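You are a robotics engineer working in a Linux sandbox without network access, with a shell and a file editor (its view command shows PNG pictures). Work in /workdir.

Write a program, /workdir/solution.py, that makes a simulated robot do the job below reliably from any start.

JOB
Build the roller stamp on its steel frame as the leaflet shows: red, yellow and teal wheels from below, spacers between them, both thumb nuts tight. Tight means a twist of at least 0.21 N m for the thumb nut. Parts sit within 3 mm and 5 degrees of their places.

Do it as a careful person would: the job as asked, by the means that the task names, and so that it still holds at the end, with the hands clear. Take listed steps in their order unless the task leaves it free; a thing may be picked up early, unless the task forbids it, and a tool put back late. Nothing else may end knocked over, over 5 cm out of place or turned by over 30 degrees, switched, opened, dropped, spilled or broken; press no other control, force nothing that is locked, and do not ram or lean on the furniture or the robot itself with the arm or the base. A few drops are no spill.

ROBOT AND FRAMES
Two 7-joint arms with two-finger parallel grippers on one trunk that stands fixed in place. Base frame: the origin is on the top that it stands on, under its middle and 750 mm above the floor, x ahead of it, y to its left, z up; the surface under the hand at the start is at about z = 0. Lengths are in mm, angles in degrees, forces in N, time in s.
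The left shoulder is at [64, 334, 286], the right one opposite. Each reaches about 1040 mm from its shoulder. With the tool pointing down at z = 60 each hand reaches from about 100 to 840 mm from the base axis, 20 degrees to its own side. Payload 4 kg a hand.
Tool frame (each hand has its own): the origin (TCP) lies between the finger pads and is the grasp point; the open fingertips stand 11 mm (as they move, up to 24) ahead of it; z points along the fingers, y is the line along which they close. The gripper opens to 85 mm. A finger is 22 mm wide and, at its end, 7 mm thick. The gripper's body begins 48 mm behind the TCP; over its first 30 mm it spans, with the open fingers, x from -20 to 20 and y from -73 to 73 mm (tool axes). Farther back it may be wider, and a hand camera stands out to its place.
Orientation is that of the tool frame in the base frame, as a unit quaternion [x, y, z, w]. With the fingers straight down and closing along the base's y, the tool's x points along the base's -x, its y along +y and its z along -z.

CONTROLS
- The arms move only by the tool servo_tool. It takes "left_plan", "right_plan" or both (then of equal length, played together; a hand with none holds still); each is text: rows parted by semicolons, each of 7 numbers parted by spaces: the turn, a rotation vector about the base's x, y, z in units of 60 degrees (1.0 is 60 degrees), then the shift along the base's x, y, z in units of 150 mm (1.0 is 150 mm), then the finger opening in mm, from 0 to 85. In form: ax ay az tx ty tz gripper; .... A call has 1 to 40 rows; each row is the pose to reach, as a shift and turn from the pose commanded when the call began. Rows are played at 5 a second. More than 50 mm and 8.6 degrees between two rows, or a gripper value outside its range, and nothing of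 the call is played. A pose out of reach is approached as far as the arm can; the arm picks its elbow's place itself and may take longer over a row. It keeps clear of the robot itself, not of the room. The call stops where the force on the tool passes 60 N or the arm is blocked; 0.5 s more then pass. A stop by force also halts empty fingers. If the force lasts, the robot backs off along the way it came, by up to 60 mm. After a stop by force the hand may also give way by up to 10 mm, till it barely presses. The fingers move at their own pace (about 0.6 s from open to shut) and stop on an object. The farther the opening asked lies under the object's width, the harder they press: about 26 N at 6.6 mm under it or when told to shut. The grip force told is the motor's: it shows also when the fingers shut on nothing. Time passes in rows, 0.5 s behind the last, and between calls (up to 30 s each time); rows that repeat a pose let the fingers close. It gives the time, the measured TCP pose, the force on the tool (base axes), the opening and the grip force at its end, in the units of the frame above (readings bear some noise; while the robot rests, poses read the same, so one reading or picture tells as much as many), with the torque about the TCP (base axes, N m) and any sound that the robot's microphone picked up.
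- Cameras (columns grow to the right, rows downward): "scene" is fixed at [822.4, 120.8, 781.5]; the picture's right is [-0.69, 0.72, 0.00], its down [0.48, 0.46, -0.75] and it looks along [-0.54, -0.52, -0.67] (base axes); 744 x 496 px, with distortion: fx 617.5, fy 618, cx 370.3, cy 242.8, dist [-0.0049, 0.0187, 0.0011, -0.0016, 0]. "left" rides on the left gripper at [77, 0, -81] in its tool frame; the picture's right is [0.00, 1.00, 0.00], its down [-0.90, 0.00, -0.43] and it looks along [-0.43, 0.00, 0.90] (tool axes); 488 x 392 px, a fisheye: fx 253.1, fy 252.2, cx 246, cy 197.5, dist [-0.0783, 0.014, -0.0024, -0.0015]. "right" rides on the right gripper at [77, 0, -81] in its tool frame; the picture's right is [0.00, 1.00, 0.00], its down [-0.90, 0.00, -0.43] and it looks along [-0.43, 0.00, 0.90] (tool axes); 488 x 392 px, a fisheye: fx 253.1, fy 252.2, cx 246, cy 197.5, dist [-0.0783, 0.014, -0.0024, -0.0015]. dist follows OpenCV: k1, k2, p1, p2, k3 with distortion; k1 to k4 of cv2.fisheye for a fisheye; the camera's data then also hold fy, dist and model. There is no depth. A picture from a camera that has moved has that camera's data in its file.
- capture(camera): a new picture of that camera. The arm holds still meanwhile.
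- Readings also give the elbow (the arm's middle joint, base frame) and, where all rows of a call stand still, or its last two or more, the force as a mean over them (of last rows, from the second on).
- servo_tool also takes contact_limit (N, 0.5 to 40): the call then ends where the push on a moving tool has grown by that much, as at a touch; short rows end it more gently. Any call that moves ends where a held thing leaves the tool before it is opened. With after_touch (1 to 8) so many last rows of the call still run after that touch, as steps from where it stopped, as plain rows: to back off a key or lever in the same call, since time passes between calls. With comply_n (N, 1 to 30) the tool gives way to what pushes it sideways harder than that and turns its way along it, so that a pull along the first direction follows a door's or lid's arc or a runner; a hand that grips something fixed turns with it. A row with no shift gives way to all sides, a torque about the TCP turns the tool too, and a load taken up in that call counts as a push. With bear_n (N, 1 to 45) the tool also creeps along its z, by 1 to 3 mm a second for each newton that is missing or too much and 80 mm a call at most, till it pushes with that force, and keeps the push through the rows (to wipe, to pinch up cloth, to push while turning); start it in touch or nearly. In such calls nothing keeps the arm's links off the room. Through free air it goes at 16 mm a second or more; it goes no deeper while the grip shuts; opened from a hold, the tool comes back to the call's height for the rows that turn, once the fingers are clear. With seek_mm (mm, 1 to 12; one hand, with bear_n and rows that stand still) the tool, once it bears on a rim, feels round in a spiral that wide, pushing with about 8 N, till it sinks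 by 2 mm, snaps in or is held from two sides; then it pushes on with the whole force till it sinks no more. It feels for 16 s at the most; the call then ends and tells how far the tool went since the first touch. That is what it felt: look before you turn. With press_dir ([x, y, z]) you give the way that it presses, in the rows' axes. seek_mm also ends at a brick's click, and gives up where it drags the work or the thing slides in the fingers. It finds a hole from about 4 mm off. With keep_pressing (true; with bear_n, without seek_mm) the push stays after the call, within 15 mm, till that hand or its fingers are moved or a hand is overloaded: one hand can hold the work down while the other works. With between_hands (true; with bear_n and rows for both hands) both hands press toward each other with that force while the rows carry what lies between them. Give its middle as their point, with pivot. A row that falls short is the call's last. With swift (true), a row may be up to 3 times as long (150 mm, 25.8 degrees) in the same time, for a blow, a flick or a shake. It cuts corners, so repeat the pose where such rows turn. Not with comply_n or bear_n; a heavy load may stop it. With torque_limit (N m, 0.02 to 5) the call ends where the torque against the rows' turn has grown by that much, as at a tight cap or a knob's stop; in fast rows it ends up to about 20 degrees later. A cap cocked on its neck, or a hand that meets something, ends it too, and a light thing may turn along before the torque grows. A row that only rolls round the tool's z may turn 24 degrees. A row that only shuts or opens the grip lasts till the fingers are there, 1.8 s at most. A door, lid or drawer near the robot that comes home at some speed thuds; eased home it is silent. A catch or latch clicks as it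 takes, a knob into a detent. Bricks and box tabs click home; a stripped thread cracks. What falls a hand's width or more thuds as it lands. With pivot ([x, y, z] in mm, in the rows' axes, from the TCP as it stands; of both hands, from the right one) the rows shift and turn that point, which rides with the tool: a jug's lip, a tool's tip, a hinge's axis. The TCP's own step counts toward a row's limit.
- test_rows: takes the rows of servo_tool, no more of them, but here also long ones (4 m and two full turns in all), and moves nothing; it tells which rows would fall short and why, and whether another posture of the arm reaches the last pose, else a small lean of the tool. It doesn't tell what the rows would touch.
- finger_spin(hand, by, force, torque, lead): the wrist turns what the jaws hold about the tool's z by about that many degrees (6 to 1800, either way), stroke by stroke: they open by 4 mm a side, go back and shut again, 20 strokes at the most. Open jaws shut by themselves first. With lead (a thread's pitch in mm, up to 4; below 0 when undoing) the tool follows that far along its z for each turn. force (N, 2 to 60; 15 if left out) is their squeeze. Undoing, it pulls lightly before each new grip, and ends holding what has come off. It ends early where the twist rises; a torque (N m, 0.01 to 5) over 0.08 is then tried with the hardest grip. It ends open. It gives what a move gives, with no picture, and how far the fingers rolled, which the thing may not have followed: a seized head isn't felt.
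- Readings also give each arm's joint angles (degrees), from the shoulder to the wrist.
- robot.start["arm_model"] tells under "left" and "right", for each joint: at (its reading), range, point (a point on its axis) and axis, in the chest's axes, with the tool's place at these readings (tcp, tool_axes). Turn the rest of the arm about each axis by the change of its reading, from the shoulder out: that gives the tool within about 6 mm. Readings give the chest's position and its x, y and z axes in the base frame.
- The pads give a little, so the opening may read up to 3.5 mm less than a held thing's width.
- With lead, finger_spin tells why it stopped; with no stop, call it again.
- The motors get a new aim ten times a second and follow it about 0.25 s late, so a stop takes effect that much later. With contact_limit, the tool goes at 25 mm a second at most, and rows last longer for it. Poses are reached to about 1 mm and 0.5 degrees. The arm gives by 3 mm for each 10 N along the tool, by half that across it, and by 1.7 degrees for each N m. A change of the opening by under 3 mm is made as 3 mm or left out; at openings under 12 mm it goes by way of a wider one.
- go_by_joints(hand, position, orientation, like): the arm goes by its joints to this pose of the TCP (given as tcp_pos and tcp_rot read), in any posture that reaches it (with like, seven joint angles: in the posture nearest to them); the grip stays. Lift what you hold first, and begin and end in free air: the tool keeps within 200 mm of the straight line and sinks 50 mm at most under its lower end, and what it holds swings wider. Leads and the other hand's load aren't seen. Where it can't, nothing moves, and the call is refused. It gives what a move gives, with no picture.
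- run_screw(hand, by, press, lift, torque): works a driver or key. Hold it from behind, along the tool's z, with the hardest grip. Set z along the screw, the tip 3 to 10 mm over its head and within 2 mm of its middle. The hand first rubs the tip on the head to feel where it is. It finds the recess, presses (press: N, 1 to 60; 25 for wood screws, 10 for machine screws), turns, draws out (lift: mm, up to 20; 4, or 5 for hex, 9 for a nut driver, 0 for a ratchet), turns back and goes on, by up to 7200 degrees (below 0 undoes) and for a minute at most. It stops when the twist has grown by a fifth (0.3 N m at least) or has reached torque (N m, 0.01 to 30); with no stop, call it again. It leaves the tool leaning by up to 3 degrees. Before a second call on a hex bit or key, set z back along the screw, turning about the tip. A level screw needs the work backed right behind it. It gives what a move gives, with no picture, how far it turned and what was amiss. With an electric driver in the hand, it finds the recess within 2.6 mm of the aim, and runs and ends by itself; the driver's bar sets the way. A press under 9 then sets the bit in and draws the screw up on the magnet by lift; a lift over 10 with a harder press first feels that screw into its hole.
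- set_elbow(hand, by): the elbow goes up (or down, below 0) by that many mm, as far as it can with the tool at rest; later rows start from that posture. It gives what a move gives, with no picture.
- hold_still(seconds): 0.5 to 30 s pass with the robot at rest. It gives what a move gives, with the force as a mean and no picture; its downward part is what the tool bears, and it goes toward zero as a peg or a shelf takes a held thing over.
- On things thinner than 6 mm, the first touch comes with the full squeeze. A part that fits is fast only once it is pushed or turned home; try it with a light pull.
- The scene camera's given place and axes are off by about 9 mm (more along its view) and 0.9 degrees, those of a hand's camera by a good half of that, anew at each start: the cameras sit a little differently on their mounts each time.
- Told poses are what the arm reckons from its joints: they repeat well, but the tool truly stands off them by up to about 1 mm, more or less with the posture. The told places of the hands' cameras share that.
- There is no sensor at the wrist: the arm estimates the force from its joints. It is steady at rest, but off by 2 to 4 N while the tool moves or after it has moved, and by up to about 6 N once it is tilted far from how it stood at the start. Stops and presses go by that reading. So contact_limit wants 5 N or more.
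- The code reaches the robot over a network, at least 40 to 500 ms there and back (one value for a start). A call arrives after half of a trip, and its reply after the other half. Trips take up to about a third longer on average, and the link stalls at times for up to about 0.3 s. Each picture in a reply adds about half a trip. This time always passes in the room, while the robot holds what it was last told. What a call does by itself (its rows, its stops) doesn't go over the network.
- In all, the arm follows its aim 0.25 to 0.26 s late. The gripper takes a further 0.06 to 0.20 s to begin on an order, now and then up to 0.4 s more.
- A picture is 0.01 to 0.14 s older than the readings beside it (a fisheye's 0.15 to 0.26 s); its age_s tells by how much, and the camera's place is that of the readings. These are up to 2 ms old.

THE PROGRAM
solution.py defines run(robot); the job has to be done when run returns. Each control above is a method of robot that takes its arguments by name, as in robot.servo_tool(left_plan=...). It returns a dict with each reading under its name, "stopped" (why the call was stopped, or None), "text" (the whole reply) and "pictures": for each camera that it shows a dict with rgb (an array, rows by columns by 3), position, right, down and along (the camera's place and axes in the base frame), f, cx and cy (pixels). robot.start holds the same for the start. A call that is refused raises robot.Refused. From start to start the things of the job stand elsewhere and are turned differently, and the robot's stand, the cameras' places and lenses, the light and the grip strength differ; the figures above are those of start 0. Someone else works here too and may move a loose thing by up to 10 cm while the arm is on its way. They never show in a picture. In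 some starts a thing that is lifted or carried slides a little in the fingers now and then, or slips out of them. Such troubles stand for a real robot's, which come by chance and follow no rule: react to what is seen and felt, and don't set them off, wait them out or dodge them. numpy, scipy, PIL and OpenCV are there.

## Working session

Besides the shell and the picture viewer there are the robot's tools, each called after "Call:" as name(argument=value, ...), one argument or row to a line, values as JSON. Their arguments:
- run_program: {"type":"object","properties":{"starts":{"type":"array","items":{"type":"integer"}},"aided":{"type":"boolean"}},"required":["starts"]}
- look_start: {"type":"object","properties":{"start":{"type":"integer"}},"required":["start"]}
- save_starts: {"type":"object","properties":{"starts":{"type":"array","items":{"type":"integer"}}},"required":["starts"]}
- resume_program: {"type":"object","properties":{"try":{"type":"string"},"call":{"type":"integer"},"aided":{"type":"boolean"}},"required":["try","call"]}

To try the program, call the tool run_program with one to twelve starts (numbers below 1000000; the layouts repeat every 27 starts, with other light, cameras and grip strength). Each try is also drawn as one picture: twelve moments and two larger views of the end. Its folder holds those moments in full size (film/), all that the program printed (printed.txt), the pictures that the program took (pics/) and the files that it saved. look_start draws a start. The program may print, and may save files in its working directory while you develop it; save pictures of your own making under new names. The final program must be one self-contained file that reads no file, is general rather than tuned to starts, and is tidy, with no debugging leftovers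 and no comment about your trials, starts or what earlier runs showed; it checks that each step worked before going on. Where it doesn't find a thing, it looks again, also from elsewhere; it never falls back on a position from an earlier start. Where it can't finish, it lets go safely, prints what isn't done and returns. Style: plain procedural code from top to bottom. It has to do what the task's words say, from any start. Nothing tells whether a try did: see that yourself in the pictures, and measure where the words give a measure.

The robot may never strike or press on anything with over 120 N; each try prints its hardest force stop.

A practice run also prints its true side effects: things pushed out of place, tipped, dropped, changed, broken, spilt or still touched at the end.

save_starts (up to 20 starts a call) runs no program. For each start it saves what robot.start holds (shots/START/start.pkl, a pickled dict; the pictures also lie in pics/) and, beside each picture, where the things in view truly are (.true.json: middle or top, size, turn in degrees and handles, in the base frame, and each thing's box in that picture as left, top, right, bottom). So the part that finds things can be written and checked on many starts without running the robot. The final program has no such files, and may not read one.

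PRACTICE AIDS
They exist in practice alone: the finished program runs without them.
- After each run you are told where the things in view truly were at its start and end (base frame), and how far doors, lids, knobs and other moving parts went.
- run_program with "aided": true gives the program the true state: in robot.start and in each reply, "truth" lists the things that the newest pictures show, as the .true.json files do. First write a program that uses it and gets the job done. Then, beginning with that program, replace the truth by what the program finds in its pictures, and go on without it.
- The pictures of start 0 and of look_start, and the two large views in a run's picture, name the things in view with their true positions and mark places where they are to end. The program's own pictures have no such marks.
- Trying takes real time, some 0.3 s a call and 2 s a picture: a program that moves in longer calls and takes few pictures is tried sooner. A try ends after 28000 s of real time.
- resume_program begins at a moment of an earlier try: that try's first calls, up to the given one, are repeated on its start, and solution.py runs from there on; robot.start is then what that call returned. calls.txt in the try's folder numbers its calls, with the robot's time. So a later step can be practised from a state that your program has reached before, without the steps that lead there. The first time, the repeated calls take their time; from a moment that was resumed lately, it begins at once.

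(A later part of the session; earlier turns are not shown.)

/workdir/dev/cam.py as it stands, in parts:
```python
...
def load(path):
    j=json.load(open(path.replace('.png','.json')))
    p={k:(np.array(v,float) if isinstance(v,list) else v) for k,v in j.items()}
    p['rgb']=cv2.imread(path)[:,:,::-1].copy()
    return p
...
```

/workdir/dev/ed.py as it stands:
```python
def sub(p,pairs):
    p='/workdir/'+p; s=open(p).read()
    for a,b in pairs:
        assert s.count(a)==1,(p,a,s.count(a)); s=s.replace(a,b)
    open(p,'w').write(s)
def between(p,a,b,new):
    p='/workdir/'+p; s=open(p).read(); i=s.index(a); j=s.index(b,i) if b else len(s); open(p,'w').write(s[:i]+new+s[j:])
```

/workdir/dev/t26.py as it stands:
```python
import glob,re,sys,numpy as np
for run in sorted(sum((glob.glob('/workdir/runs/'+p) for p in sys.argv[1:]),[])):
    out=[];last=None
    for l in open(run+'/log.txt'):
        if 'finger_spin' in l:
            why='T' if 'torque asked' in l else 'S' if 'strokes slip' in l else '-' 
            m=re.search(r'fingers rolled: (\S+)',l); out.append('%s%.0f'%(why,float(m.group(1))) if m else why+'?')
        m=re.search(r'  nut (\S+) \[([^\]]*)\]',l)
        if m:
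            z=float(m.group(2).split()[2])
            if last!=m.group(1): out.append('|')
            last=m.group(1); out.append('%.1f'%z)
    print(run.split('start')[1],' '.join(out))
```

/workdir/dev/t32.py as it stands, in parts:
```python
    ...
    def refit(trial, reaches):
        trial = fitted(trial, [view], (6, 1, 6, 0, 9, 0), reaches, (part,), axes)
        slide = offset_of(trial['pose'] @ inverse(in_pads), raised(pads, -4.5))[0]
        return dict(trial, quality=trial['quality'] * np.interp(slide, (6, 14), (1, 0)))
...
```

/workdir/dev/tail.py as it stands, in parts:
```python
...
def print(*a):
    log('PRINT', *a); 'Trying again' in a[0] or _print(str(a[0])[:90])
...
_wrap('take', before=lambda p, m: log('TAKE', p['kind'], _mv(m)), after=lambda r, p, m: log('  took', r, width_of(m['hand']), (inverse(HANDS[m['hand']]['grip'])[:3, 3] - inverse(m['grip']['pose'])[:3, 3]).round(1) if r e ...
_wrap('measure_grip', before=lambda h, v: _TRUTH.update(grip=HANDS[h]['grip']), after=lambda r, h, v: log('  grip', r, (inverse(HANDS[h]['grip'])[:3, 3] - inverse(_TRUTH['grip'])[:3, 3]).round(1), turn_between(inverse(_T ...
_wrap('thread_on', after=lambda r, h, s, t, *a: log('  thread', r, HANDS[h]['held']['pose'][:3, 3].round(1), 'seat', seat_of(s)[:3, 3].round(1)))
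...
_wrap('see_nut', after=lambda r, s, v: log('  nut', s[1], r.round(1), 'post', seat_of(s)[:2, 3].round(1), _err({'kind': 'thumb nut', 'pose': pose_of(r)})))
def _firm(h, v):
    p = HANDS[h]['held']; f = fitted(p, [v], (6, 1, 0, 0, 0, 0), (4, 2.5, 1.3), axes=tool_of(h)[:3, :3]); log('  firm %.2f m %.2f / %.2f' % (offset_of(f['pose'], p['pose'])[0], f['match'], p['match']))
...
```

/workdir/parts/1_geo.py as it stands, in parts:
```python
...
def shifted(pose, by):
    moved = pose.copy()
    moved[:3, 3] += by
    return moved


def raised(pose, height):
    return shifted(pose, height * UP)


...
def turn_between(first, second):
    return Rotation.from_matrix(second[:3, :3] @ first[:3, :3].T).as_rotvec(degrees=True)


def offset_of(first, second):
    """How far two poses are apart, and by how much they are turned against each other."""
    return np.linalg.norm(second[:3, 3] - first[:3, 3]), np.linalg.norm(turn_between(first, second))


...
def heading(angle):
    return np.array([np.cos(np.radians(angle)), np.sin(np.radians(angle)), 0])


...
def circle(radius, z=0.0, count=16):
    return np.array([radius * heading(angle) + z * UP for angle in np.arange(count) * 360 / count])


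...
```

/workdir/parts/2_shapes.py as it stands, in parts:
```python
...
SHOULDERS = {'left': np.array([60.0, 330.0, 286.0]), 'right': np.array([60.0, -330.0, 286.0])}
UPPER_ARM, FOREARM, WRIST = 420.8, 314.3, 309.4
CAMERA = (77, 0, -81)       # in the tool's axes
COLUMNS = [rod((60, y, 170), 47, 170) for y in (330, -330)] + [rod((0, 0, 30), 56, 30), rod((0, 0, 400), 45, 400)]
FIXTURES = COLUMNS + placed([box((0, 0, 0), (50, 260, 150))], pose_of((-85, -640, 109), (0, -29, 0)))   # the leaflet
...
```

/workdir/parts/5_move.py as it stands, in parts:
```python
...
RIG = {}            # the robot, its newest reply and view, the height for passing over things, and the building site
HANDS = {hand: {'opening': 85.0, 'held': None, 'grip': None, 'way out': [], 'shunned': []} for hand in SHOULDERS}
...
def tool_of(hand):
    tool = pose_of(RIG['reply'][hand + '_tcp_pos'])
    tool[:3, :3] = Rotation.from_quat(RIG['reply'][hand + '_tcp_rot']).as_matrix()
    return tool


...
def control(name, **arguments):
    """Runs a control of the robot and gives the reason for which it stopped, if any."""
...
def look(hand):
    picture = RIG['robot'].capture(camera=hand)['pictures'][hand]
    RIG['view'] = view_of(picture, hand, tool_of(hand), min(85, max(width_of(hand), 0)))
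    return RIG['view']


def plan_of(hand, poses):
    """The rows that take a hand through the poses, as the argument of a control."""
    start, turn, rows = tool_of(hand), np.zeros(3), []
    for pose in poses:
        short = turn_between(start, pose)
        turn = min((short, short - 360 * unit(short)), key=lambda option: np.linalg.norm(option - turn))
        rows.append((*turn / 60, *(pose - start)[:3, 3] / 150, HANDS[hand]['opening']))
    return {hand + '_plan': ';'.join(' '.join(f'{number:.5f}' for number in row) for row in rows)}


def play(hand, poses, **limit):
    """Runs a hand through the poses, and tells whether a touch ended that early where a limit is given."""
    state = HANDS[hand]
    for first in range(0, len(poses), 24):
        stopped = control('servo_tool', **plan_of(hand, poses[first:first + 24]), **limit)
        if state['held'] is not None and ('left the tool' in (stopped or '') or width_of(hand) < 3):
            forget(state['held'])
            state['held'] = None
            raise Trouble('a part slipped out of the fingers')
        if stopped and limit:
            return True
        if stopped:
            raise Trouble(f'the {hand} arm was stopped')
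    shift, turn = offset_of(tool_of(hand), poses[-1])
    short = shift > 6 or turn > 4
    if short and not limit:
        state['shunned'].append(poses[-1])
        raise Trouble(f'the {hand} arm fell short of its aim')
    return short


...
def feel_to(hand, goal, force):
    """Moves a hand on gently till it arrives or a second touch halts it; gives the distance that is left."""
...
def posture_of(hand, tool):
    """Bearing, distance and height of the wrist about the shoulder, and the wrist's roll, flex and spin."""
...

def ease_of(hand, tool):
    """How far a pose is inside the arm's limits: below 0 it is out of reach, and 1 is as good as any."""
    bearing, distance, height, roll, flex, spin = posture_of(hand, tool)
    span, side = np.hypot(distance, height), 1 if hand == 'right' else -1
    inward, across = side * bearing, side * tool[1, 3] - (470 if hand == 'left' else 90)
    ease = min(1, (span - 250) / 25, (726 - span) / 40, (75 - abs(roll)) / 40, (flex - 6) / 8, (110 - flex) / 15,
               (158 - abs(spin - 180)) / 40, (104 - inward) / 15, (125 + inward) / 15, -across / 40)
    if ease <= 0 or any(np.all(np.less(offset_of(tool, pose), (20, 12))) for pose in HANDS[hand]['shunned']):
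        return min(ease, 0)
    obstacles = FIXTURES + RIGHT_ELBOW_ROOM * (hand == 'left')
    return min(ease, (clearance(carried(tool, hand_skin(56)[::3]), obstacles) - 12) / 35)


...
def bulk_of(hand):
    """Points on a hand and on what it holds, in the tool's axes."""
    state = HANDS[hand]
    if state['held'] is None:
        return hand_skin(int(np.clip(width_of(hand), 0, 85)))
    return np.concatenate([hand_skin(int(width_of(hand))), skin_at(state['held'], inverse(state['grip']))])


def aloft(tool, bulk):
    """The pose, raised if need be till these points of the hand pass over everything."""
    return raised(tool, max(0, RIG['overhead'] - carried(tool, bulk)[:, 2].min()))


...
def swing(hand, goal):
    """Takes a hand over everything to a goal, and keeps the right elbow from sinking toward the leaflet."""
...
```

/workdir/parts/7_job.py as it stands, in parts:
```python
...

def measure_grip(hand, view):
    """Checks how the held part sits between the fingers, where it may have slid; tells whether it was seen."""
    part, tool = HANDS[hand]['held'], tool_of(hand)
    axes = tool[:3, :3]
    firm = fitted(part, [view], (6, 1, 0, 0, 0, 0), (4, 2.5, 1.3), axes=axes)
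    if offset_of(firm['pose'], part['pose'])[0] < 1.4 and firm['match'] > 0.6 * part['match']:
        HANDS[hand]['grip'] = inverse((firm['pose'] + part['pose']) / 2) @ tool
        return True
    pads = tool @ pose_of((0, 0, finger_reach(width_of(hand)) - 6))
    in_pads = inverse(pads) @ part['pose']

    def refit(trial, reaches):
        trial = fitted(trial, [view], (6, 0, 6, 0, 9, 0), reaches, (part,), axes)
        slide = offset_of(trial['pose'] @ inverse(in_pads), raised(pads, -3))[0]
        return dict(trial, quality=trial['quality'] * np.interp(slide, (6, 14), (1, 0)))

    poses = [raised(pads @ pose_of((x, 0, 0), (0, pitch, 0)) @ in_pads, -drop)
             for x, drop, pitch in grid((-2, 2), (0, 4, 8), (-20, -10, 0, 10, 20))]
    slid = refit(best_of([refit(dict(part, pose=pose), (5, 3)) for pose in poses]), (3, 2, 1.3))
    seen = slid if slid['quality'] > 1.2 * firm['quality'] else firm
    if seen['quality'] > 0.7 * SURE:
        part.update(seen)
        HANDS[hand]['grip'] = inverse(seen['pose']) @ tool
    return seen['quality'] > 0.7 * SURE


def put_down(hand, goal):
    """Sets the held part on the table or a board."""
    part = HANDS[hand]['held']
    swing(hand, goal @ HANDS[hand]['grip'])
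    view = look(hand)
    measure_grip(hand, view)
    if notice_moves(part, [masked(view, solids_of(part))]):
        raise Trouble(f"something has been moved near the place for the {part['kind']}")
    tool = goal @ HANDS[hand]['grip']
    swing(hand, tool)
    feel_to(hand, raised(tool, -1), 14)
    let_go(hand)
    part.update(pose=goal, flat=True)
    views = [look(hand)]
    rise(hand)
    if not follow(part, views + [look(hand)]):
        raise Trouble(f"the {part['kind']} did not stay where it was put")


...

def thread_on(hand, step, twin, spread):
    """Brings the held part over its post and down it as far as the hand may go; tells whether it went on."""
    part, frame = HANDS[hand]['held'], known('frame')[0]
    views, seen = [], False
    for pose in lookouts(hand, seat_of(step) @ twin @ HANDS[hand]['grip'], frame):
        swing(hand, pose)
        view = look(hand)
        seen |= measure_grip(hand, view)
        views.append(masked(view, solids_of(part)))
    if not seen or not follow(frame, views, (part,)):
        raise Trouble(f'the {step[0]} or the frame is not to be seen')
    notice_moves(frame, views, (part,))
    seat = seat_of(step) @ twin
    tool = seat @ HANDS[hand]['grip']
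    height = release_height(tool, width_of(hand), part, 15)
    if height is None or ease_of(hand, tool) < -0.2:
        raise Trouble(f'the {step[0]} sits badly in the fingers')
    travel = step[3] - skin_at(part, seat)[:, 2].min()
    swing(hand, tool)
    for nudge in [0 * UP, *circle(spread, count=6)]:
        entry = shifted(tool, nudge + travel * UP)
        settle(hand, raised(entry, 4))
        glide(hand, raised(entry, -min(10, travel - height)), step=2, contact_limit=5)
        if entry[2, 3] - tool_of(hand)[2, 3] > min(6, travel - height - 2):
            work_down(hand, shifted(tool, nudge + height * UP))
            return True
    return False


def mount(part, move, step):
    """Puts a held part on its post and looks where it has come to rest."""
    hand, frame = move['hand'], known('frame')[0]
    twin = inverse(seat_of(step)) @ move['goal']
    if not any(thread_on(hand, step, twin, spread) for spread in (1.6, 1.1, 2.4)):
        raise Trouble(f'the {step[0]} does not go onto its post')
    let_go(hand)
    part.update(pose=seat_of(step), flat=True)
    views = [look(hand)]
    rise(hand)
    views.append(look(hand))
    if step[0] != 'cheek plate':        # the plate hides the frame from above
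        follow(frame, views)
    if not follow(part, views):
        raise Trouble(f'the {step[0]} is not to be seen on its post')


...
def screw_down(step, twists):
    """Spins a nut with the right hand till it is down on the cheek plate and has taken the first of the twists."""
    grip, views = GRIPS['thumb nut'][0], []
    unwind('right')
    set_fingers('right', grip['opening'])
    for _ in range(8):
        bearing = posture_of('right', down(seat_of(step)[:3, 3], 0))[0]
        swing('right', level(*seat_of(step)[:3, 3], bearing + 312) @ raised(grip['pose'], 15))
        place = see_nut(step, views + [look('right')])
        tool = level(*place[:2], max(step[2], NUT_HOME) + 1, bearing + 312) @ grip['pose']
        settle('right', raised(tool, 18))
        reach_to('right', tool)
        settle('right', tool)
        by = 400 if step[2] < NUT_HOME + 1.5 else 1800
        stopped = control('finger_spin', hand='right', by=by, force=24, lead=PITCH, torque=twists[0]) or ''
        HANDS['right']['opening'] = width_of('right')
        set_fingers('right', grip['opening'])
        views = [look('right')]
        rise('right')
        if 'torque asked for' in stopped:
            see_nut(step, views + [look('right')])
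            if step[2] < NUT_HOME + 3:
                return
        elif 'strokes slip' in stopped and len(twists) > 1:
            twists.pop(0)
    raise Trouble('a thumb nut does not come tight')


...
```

View /workdir/dev/m1.png

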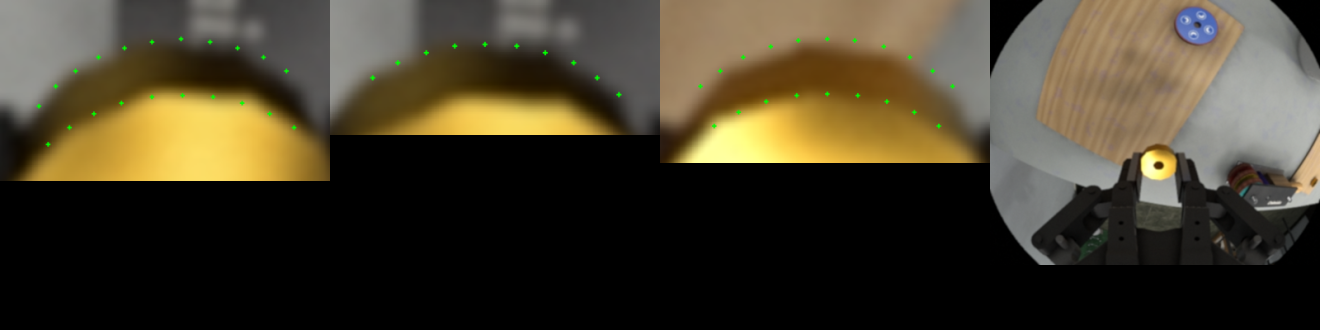

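```bash
cd /workdir; cat > /tmp/e1.py <<'E'
exec(open('/workdir/dev/ed.py').read())
sub('parts/7_job.py',[
('''def measure_grip(hand, view):''','''def measure_grip(hand, view, trusting=True):'''),
('''    if offset_of(firm['pose'], part['pose'])[0] < 1.4 and firm['match'] > 0.6 * part['match']:''',
 '''    if trusting and offset_of(firm['pose'], part['pose'])[0] < 1.4 and firm['match'] > 0.6 * part['match']:'''),
('''(6, 0, 6, 0, 9, 0), reaches''','''(6, 1, 6, 0, 9, 0), reaches'''),
('''raised(pads, -3))[0]''','''raised(pads, -4.5))[0]'''),
('''    part = HANDS[hand]['held']
    swing(hand, goal @ HANDS[hand]['grip'])
    view = look(hand)''','''    part, tool = HANDS[hand]['held'], goal @ HANDS[hand]['grip']
    swing(hand, tool)
    view = look(hand)'''),
('''    tool = goal @ HANDS[hand]['grip']
    swing(hand, tool)
    feel_to(hand, raised(tool, -1), 14)''','''    if ease_of(hand, aloft(goal @ HANDS[hand]['grip'], bulk_of(hand))) > 0:     # or else the table rights a tilted part
        tool = goal @ HANDS[hand]['grip']
        swing(hand, tool)
    feel_to(hand, raised(tool, -1), 14)'''),
('''def thread_on(hand, step, twin, spread):''','''def thread_on(hand, step, twin, attempt):'''),
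('''        seen |= measure_grip(hand, view)''','''        seen |= measure_grip(hand, view, trusting=attempt == 0)'''),
('''*circle(spread, count=6)]''','''*circle((1.6, 1.1, 2.4)[attempt], count=6)]'''),
('''thread_on(hand, step, twin, spread) for spread in (1.6, 1.1, 2.4))''','''thread_on(hand, step, twin, attempt) for attempt in range(3))'''),
])
sub('parts/5_move.py',[
('''    for pose in poses:
        short = turn_between(start, pose)''','''    for pose in poses:
        short = turn_between(start, pose)'''),
('''        stopped = control('servo_tool', **plan_of(hand, poses[first:first + 24]), **limit)
''','''        leg = [drawn_in(hand, pose) for pose in poses[first:first + 24]]
        stopped = control('servo_tool', **plan_of(hand, leg), **limit)
'''),
('''def ease_of(hand, tool):''','''def drawn_in(hand, tool):
    """The pose, drawn toward the shoulder if it lies beyond the stretched arm."""
    bearing, distance, height = posture_of(hand, tool)[:3]
    return shifted(tool, min(0, np.sqrt(STRETCH ** 2 - height ** 2) - distance) * heading(bearing))


def ease_of(hand, tool):'''),
])
sub('parts/2_shapes.py',[('''UPPER_ARM, FOREARM, WRIST = 420.8, 314.3, 309.4
''','''UPPER_ARM, FOREARM, WRIST = 420.8, 314.3, 309.4
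STRETCH = 729.0     # the farthest that a wrist is taken from its shoulder
''')])
E
python3 /tmp/e1.py; python3 - <<'E'
exec(open('/workdir/dev/off.py').read())
# span reckoned for measured poses, against the elbow angle
out=[]
for f in glob.glob('runs/05[46]*/state_*.pkl')[::3]+['runs/056_start159/state_097.pkl']:
    RIG['reply']=pickle.load(open(f,'rb'))['reply']
    for h in HANDS:
        p=posture_of(h,tool_of(h)); q=RIG['reply'][h+'_joint angles']
        if q[3]<30: out.append((q[3],np.hypot(p[1],p[2])))
out=np.array(sorted(out)); print(len(out)); print(out[:: max(1,len(out)//14)].T)
E
python3 dev/t26.py '056*' | tail -30
```

```text
3
[[ 11.2   18.    20.2 ]
 [732.6  724.99 725.63]]
153 | 79.9 -1030 76.9 -1030 73.8 T186 72.7 | 80.0 -1030 76.5 -1030 73.2 T211 73.0 | 72.6 T12 72.5 | 73.1 T1 72.9
154 | 80.0 -1030 76.0 -1030 71.9 T161 72.8 | 80.0 -1030 76.3 -1030 72.8 -400 72.9 -400 73.0 T349 73.1 | 72.1 T2 71.6 | 72.7 T349 73.0
155 | 79.7 -1030 77.2 -1030 72.4 T186 72.7 | 80.2 -1030 76.4 -1030 73.0 T213 73.0 | 72.4 T2 72.6 | 72.9 T32 72.8
156 | 80.4 -1030 77.4 -1030 72.9 T161 72.6 | 80.3 -1030 76.2 -1030 72.3 T186 73.8 | 72.8 T56 72.9 | 73.2 T11 73.0
157 | 80.0 -1030 77.1 -1030 74.0 T186 71.7 | 80.3 -1030 77.3 -1030 73.6 T211 73.3 | 73.1 T278 73.2 | 72.8 T310 72.7
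158 | 80.3 -1030 78.2 -1030 74.6 T186 72.4 | 80.8 -1030 79.6 -1030 75.5 T186 74.6 | 73.3 T11 73.4 | 74.6 T11 74.5
159 | 80.0 -1030 76.2 -1030 72.9 T192 72.5 | 80.0 -1030 76.4 -1030 72.8 -400 72.4 T373 72.3 | 72.8 T356 72.3 | 72.5 T210 72.4
160 | 80.0 -1030 77.3 -1030 73.6 T159 72.0 | 80.2 -1030 77.3 -1030 73.6 T208 73.4 | 72.4 T22 72.1 | 73.3 T22 73.0
161 | 79.9 -1030 75.7 -1030 73.6 T161 72.8 | 80.7 -1030 76.9 -1030 73.2 T229 72.8 | 73.1 T32 73.1 | 73.5 T2 73.5
162 | 80.3 -1030 77.4 -1030 73.7 T147 72.6 | 80.6 -1030 77.4 -1030 73.5 T210 73.0 | 73.4 T1 73.5 | 73.1 T22 73.2
163 | 80.0 -1030 76.3 -1030 73.4 T167 72.2 | 80.0 -1030 76.2 -1030 73.1 T186 72.6 | 72.1 T1 72.1 | 72.6 T12 72.4
164 | 80.2 -1030 77.1 -1030 73.4 T186 72.0 | 80.0 -1030 76.4 -1030 72.4 T236 72.4 | 72.8 T2 72.8 | 72.2 T2 72.2
```

```bash
cd /workdir; sed -i 's/^STRETCH = 729.0/STRETCH = 731.0/' parts/2_shapes.py; sed -i 's/ease_of(hand, tool) < -0.2:/ease_of(hand, tool) < -0.12:/; s/by=by, force=24,/by=by, force=32,/' parts/7_job.py; dev/mk; grep -n "finger_spin" runs/056_start154/log.txt | cut -c1-330 | tail -7
```

```text
244: 587   931    . finger_spin right {'by': 1800, 'force': 24, 'lead': 1.25, 'torque': 0.36} [329.1, -401.0, 95.3] F [0.7, 0.0, 1.3] w 42.0 Q [33, 28, 63, 136, -43, 38, -130]  fingers rolled: 1030.0 | strokes: 6
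247: 602  1019    . finger_spin right {'by': 1800, 'force': 24, 'lead': 1.25, 'torque': 0.36} [329.6, -402.1, 92.4] F [-1.0, -0.1, 1.3] w 42.3 Q [29, 28, 61, 136, -43, 38, -128]  fingers rolled: 1030.0 | strokes: 6
250: 617  1107    . finger_spin right {'by': 400, 'force': 24, 'lead': 1.25, 'torque': 0.36} [327.9, -402.8, 93.0] F [-0.4, 0.1, 1.2] w 42.3 Q [15, 22, 39, 136, -28, 30, -56]  fingers rolled: 400.0 | strokes: 3
253: 626  1146    . finger_spin right {'by': 400, 'force': 24, 'lead': 1.25, 'torque': 0.36} [324.0, -403.3, 93.0] F [-0.2, 0.2, 1.2] w 45.6 Q [19, 22, 45, 136, -31, 31, -75]  fingers rolled: 400.0 | strokes: 6
256: 640  1210    . finger_spin right {'by': 400, 'force': 24, 'lead': 1.25, 'torque': 0.36} [323.8, -400.9, 92.8] F [0.5, -0.3, 1.4] w 45.6 Q [-4, 19, 14, 135, -11, 27, 29] the twist at the wrist rose to the torque asked for fingers rolled: 349.0 | strokes: 5
261: 653  1265    . finger_spin right {'by': 400, 'force': 24, 'lead': 1.25, 'torque': 0.36} [327.4, -289.9, 92.1] F [0.1, 0.1, 0.8] w 42.3 Q [-7, 20, -19, 135, 14, 27, 113] the twist at the wrist rose to the torque asked for fingers rolled: 2.0 | strokes: 2
266: 668  1290    . finger_spin right {'by': 400, 'force': 24, 'lead': 1.25, 'torque': 0.36} [317.8, -400.8, 93.0] F [1.3, -0.3, -0.4] w 45.6 Q [-6, 18, 13, 137, -10, 26, 28] the twist at the wrist rose to the torque asked for fingers rolled: 349.0 | strokes: 5
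```

Call:
run_program(
  starts=[159,154,157,1094,1106,158],
)

```text
start 159: the program ran to its end; ended at 144 s after 73 calls; force stops 0; side effects: roller red is still touched; picture: runs/057_start159/film.png
truly, at the start (base frame, mm): roller frame middle [220.0, -377.0, 39.0], turned 72.0 degrees; red pattern wheel middle [267.0, -579.0, 14.0], turned -37.0 degrees; yellow pattern wheel middle [148.0, -639.0, 14.0], turned 38.0 degrees; teal pattern wheel middle [230.0, -672.0, 14.0], turned -12.0 degrees; spacer middle [304.0, -722.0, 13.0], turned -112.0 degrees; spacer middle [325.0, -652.0, 13.0], turned 162.0 degrees; ink roller middle [353.0, -602.0, 35.0], turned -112.0 degrees; roller handle middle [232.0, -107.0, 35.0], turned -87.0 degrees; cheek plate middle [176.0, -112.0, 20.0], turned 91.0 degrees; thumb nut middle [331.0, -161.0, 15.0], turned 57.0 degrees; thumb nut middle [326.0, -50.0, 15.0], turned -12.0 degrees; leaflet middle [-96.0, -637.0, 133.0], turned 81.0 degrees; handle board middle [256.0, -110.0, 9.0], turned 91.0 degrees; blue pattern wheel middle [186.0, -546.0, 14.0], turned -12.0 degrees; wheel board middle [248.0, -626.0, 4.0], turned 68.0 degrees
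truly, at the end (base frame, mm): roller frame middle [323.0, -351.0, 39.0], turned 92.0 degrees; red pattern wheel middle [271.0, -405.0, 102.0], turned 70.0 degrees; yellow pattern wheel middle [148.0, -639.0, 14.0], turned 38.0 degrees; teal pattern wheel middle [230.0, -672.0, 14.0], turned -12.0 degrees; spacer middle [304.0, -722.0, 13.0], turned -112.0 degrees; spacer middle [325.0, -652.0, 13.0], turned 162.0 degrees; ink roller middle [353.0, -602.0, 35.0], turned -112.0 degrees; roller handle middle [232.0, -107.0, 35.0], turned -87.0 degrees; cheek plate middle [176.0, -112.0, 20.0], turned 91.0 degrees; thumb nut middle [331.0, -161.0, 15.0], turned 57.0 degrees; thumb nut middle [326.0, -50.0, 15.0], turned -12.0 degrees; blue pattern wheel middle [186.0, -546.0, 14.0], turned -12.0 degrees; wheel board middle [248.0, -626.0, 4.0], turned 68.0 degrees; square printing block middle [300.0, 425.0, 23.0], turned -86.0 degrees; violet fabric ink bottle middle [230.0, 428.0, 31.0], turned 80.0 degrees; handle board middle [256.0, -110.0, 9.0], turned 91.0 degrees
, in thread_on
    seen |= measure_grip(hand, view, trusting=attempt == 0)
            ~~~~~~~~~~~~^^^^^^^^^^^^^^^^^^^^^^^^^^^^^^^^^^^
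  File "solution.py", line 1918, in g
    if before: before(*a, **k)
               ~~~~~~^^^^^^^^^
TypeError: _firm() got an unexpected keyword argument 'trusting'

start 154: the program ran to its end; ended at 127 s after 68 calls; force stops 0; side effects: roller red is still touched; picture: runs/057_start154/film.png
truly, at the start (base frame, mm): roller frame middle [220.0, -349.0, 39.0], turned 96.0 degrees; red pattern wheel middle [242.0, -577.0, 14.0], turned -9.0 degrees; yellow pattern wheel middle [112.0, -654.0, 14.0], turned 45.0 degrees; teal pattern wheel middle [197.0, -677.0, 14.0], turned -5.0 degrees; spacer middle [263.0, -718.0, 13.0], turned 25.0 degrees; spacer middle [294.0, -656.0, 13.0], turned -105.0 degrees; ink roller middle [311.0, -590.0, 35.0], turned -105.0 degrees; roller handle middle [218.0, -66.0, 35.0], turned 80.0 degrees; cheek plate middle [145.0, -89.0, 20.0], turned 80.0 degrees; thumb nut middle [303.0, -158.0, 15.0], turned -100.0 degrees; thumb nut middle [317.0, -80.0, 15.0], turned -100.0 degrees; leaflet middle [-106.0, -665.0, 133.0], turned 94.0 degrees; wheel board middle [210.0, -628.0, 4.0], turned 75.0 degrees; blue pattern wheel middle [138.0, -558.0, 14.0], turned -5.0 degrees; handle board middle [223.0, -103.0, 9.0], turned 80.0 degrees
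truly, at the end (base frame, mm): roller frame middle [326.0, -350.0, 39.0], turned 90.0 degrees; red pattern wheel middle [324.0, -368.0, 102.0], turned -100.0 degrees; yellow pattern wheel middle [112.0, -654.0, 14.0], turned 45.0 degrees; teal pattern wheel middle [197.0, -677.0, 14.0], turned -5.0 degrees; spacer middle [263.0, -718.0, 13.0], turned 25.0 degrees; spacer middle [294.0, -656.0, 13.0], turned -105.0 degrees; ink roller middle [311.0, -590.0, 35.0], turned -105.0 degrees; roller handle middle [218.0, -66.0, 35.0], turned 80.0 degrees; cheek plate middle [145.0, -89.0, 20.0], turned 80.0 degrees; thumb nut middle [303.0, -158.0, 15.0], turned -100.0 degrees; thumb nut middle [317.0, -80.0, 15.0], turned -100.0 degrees; ink dauber middle [367.0, 430.0, 26.0], turned -90.0 degrees; square printing block middle [300.0, 425.0, 23.0], turned -86.0 degrees; violet fabric ink bottle middle [230.0, 428.0, 31.0], turned 80.0 degrees; blue pattern wheel middle [138.0, -558.0, 14.0], turned -5.0 degrees; wheel board middle [210.0, -628.0, 4.0], turned 75.0 degrees
, in thread_on
    seen |= measure_grip(hand, view, trusting=attempt == 0)
            ~~~~~~~~~~~~^^^^^^^^^^^^^^^^^^^^^^^^^^^^^^^^^^^
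  File "solution.py", line 1918, in g
    if before: before(*a, **k)
               ~~~~~~^^^^^^^^^
TypeError: _firm() got an unexpected keyword argument 'trusting'

start 157: the program ran to its end; ended at 126 s after 66 calls; force stops 0; side effects: roller red is still touched; picture: runs/057_start157/film.png
truly, at the start (base frame, mm): roller frame middle [197.0, -348.0, 39.0], turned 83.0 degrees; red pattern wheel middle [185.0, -543.0, 14.0], turned 63.0 degrees; yellow pattern wheel middle [98.0, -629.0, 14.0], turned 58.0 degrees; teal pattern wheel middle [176.0, -646.0, 14.0], turned -95.0 degrees; spacer middle [274.0, -653.0, 13.0], turned -92.0 degrees; spacer middle [276.0, -592.0, 13.0], turned -92.0 degrees; ink roller middle [278.0, -524.0, 35.0], turned -92.0 degrees; roller handle middle [185.0, -185.0, 35.0], turned 94.0 degrees; cheek plate middle [128.0, -142.0, 20.0], turned 88.0 degrees; thumb nut middle [274.0, -194.0, 15.0], turned -73.0 degrees; thumb nut middle [297.0, -108.0, 15.0], turned -92.0 degrees; leaflet middle [-136.0, -670.0, 133.0], turned 82.0 degrees; wheel board middle [188.0, -582.0, 4.0], turned 88.0 degrees; blue pattern wheel middle [102.0, -530.0, 14.0], turned 8.0 degrees; handle board middle [208.0, -145.0, 9.0], turned 88.0 degrees
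truly, at the end (base frame, mm): roller frame middle [326.0, -344.0, 39.0], turned 80.0 degrees; red pattern wheel middle [316.0, -360.0, 101.0], turned 128.0 degrees; yellow pattern wheel middle [98.0, -629.0, 14.0], turned 58.0 degrees; teal pattern wheel middle [176.0, -646.0, 14.0], turned -95.0 degrees; spacer middle [274.0, -653.0, 13.0], turned -92.0 degrees; spacer middle [276.0, -592.0, 13.0], turned -92.0 degrees; ink roller middle [278.0, -524.0, 35.0], turned -92.0 degrees; roller handle middle [185.0, -185.0, 35.0], turned 94.0 degrees; cheek plate middle [128.0, -142.0, 20.0], turned 88.0 degrees; thumb nut middle [274.0, -194.0, 15.0], turned -73.0 degrees; thumb nut middle [297.0, -108.0, 15.0], turned -92.0 degrees; handle board middle [208.0, -145.0, 9.0], turned 88.0 degrees; wheel board middle [188.0, -582.0, 4.0], turned 88.0 degrees; blue pattern wheel middle [102.0, -530.0, 14.0], turned 8.0 degrees; napkin middle [159.0, 188.0, 20.0], its own corners [[187.0, 268.0, 0.0], [286.0, 162.0, 0.0], [122.0, 57.0, 0.0], [19.0, 144.0, 0.0]], 36% lying open
, in thread_on
    seen |= measure_grip(hand, view, trusting=attempt == 0)
            ~~~~~~~~~~~~^^^^^^^^^^^^^^^^^^^^^^^^^^^^^^^^^^^
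  File "solution.py", line 1918, in g
    if before: before(*a, **k)
               ~~~~~~^^^^^^^^^
TypeError: _firm() got an unexpected keyword argument 'trusting'

start 1094: the program ran to its end; ended at 133 s after 68 calls; force stops 0; side effects: roller red is still touched; picture: runs/057_start1094/film.png
truly, at the start (base frame, mm): roller frame middle [229.0, -320.0, 39.0], turned -33.0 degrees; red pattern wheel middle [229.0, -539.0, 14.0], turned -24.0 degrees; yellow pattern wheel middle [126.0, -623.0, 14.0], turned 51.0 degrees; teal pattern wheel middle [213.0, -637.0, 14.0], turned 1.0 degrees; spacer middle [297.0, -669.0, 13.0], turned -99.0 degrees; spacer middle [307.0, -608.0, 13.0], turned -99.0 degrees; ink roller middle [318.0, -541.0, 35.0], turned -99.0 degrees; roller handle middle [210.0, -159.0, 35.0], turned 57.0 degrees; cheek plate middle [119.0, -78.0, 20.0], turned 91.0 degrees; thumb nut middle [288.0, -115.0, 15.0], turned -89.0 degrees; thumb nut middle [287.0, -35.0, 15.0], turned -89.0 degrees; wheel board middle [221.0, -588.0, 4.0], turned 81.0 degrees; blue pattern wheel middle [142.0, -524.0, 14.0], turned 1.0 degrees; leaflet middle [-121.0, -673.0, 133.0], turned 80.0 degrees
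truly, at the end (base frame, mm): roller frame middle [325.0, -344.0, 39.0], turned 87.0 degrees; red pattern wheel middle [294.0, -444.0, 102.0], turned 4.0 degrees; yellow pattern wheel middle [126.0, -623.0, 14.0], turned 51.0 degrees; teal pattern wheel middle [213.0, -637.0, 14.0], turned 1.0 degrees; spacer middle [297.0, -669.0, 13.0], turned -99.0 degrees; spacer middle [307.0, -608.0, 13.0], turned -99.0 degrees; ink roller middle [318.0, -541.0, 35.0], turned -99.0 degrees; roller handle middle [210.0, -159.0, 35.0], turned 57.0 degrees; cheek plate middle [119.0, -78.0, 20.0], turned 91.0 degrees; thumb nut middle [288.0, -115.0, 15.0], turned -89.0 degrees; thumb nut middle [287.0, -35.0, 15.0], turned -89.0 degrees; wheel board middle [221.0, -588.0, 4.0], turned 81.0 degrees; blue pattern wheel middle [142.0, -524.0, 14.0], turned 1.0 degrees; ink dauber middle [367.0, 430.0, 26.0], turned -90.0 degrees; square printing block middle [300.0, 425.0, 23.0], turned -86.0 degrees; violet fabric ink bottle middle [230.0, 428.0, 31.0], turned 80.0 degrees
, in thread_on
    seen |= measure_grip(hand, view, trusting=attempt == 0)
            ~~~~~~~~~~~~^^^^^^^^^^^^^^^^^^^^^^^^^^^^^^^^^^^
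  File "solution.py", line 1918, in g
    if before: before(*a, **k)
               ~~~~~~^^^^^^^^^
TypeError: _firm() got an unexpected keyword argument 'trusting'

start 1106: the program ran to its end; ended at 115 s after 61 calls; force stops 0; side effects: roller red is still touched; picture: runs/057_start1106/film.png
truly, at the start (base frame, mm): roller frame middle [163.0, -354.0, 39.0], turned 91.0 degrees; red pattern wheel middle [253.0, -554.0, 14.0], turned 154.0 degrees; yellow pattern wheel middle [160.0, -648.0, 14.0], turned 67.0 degrees; teal pattern wheel middle [247.0, -637.0, 14.0], turned 17.0 degrees; spacer middle [337.0, -645.0, 13.0], turned -83.0 degrees; spacer middle [330.0, -584.0, 13.0], turned -83.0 degrees; ink roller middle [322.0, -516.0, 35.0], turned -83.0 degrees; roller handle middle [245.0, -104.0, 35.0], turned 98.0 degrees; cheek plate middle [161.0, -115.0, 20.0], turned 98.0 degrees; thumb nut middle [339.0, -121.0, 15.0], turned 15.0 degrees; thumb nut middle [333.0, -39.0, 15.0], turned 2.0 degrees; wheel board middle [242.0, -588.0, 4.0], turned 97.0 degrees; blue pattern wheel middle [149.0, -548.0, 14.0], turned 17.0 degrees; handle board middle [240.0, -104.0, 9.0], turned 98.0 degrees
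truly, at the end (base frame, mm): roller frame middle [325.0, -349.0, 39.0], turned 89.0 degrees; red pattern wheel middle [307.0, -372.0, 102.0], turned -176.0 degrees; yellow pattern wheel middle [160.0, -648.0, 14.0], turned 67.0 degrees; teal pattern wheel middle [247.0, -637.0, 14.0], turned 17.0 degrees; spacer middle [337.0, -645.0, 13.0], turned -83.0 degrees; spacer middle [330.0, -584.0, 13.0], turned -83.0 degrees; ink roller middle [322.0, -516.0, 35.0], turned -83.0 degrees; roller handle middle [245.0, -104.0, 35.0], turned 98.0 degrees; cheek plate middle [161.0, -115.0, 20.0], turned 98.0 degrees; thumb nut middle [339.0, -121.0, 15.0], turned 15.0 degrees; thumb nut middle [333.0, -39.0, 15.0], turned 2.0 degrees; ink dauber middle [367.0, 430.0, 26.0], turned -90.0 degrees; wheel board middle [242.0, -588.0, 4.0], turned 97.0 degrees; square printing block middle [300.0, 425.0, 23.0], turned -86.0 degrees; blue pattern wheel middle [149.0, -548.0, 14.0], turned 17.0 degrees; violet fabric ink bottle middle [230.0, 428.0, 31.0], turned 80.0 degrees
, in thread_on
    seen |= measure_grip(hand, view, trusting=attempt == 0)
            ~~~~~~~~~~~~^^^^^^^^^^^^^^^^^^^^^^^^^^^^^^^^^^^
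  File "solution.py", line 1918, in g
    if before: before(*a, **k)
               ~~~~~~^^^^^^^^^
TypeError: _firm() got an unexpected keyword argument 'trusting'

start 158: the program ran to its end; ended at 141 s after 70 calls; force stops 0; side effects: roller red is still touched; picture: runs/057_start158/film.png
truly, at the start (base frame, mm): roller frame middle [243.0, -344.0, 39.0], turned 74.0 degrees; red pattern wheel middle [209.0, -584.0, 14.0], turned -6.0 degrees; yellow pattern wheel middle [138.0, -697.0, 14.0], turned 69.0 degrees; teal pattern wheel middle [225.0, -683.0, 14.0], turned 19.0 degrees; spacer middle [309.0, -666.0, 13.0], turned 80.0 degrees; spacer middle [305.0, -626.0, 13.0], turned -81.0 degrees; ink roller middle [294.0, -558.0, 35.0], turned -81.0 degrees; roller handle middle [244.0, -174.0, 35.0], turned 74.0 degrees; cheek plate middle [168.0, -81.0, 20.0], turned 75.0 degrees; thumb nut middle [319.0, -164.0, 15.0], turned -105.0 degrees; thumb nut middle [340.0, -87.0, 15.0], turned -105.0 degrees; blue pattern wheel middle [122.0, -599.0, 14.0], turned 19.0 degrees; wheel board middle [217.0, -634.0, 4.0], turned 99.0 degrees; leaflet middle [-142.0, -654.0, 133.0], turned 84.0 degrees; handle board middle [245.0, -102.0, 9.0], turned 75.0 degrees
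truly, at the end (base frame, mm): roller frame middle [327.0, -351.0, 39.0], turned 89.0 degrees; red pattern wheel middle [323.0, -441.0, 102.0], turned -111.0 degrees; yellow pattern wheel middle [138.0, -697.0, 14.0], turned 69.0 degrees; teal pattern wheel middle [225.0, -683.0, 14.0], turned 19.0 degrees; spacer middle [309.0, -666.0, 13.0], turned 80.0 degrees; spacer middle [305.0, -626.0, 13.0], turned -81.0 degrees; ink roller middle [294.0, -558.0, 35.0], turned -81.0 degrees; roller handle middle [244.0, -174.0, 35.0], turned 74.0 degrees; cheek plate middle [168.0, -81.0, 20.0], turned 75.0 degrees; thumb nut middle [319.0, -164.0, 15.0], turned -105.0 degrees; thumb nut middle [340.0, -87.0, 15.0], turned -105.0 degrees; wheel board middle [217.0, -634.0, 4.0], turned 99.0 degrees; blue pattern wheel middle [122.0, -599.0, 14.0], turned 19.0 degrees; handle board middle [245.0, -102.0, 9.0], turned 75.0 degrees; napkin middle [159.0, 188.0, 20.0], its own corners [[187.0, 268.0, 0.0], [286.0, 162.0, 0.0], [122.0, 57.0, 0.0], [19.0, 144.0, 0.0]], 36% lying open
, in thread_on
    seen |= measure_grip(hand, view, trusting=attempt == 0)
            ~~~~~~~~~~~~^^^^^^^^^^^^^^^^^^^^^^^^^^^^^^^^^^^
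  File "solution.py", line 1918, in g
    if before: before(*a, **k)
               ~~~~~~^^^^^^^^^
TypeError: _firm() got an unexpected keyword argument 'trusting'
```

```bash
cd /workdir; sed -i "s/before=lambda h, v: _TRUTH.update(grip/before=lambda h, v, **k: _TRUTH.update(grip/; s/after=lambda r, h, v: log('  grip'/after=lambda r, h, v, **k: log('  grip'/; s/^def _firm(h, v):/def _firm(h, v, **k):/" dev/tail.py; grep -n "measure_grip\|thread_on" dev/tail.py | cut -c1-140; dev/mk; dev/lg 057_start159 40 60
```

```text
56:_wrap('measure_grip', before=lambda h, v, **k: _TRUTH.update(grip=HANDS[h]['grip']), after=lambda r, h, v, **k: log('  grip', r, (inverse
57:_wrap('thread_on', after=lambda r, h, s, t, *a: log('  thread', r, HANDS[h]['held']['pose'][:3, 3].round(1), 'seat', seat_of(s)[:3, 3].ro
66:_wrap('measure_grip', before=_firm)
 45 98 took True 8.0 [-0.5 -0.6 -0.2]
 45 98 PUT left [325. -350. 0.] 90
 47 100 firm 0.40 m 0.26 / 0.65
 47 100 grip True [15.8 -0.4 5.1] [0. 19.1 -0. ] 
 52 108 follow True 2 frame [324. -350.5 -0. ] yaw 92.2 q 0.80 m 0.67 n 661 
 52 108 SITE [325. -350. 0.] 90
 52 108 ==== WORK add_part (('red wheel', -54.0, 11, 78),)
 52 108 TAKE red wheel right cost 0.81 grip 0.00 w 52 pick [-50. 325. 53. 0. 18. 295.] place [-16. 276. 50. -0. 11. 222.] at [326. -404. 11.]
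 59 122 follow True 1 red wheel [267.3 -579.7 14. ] yaw 15.0 q 0.58 m 0.52 n 170 
```

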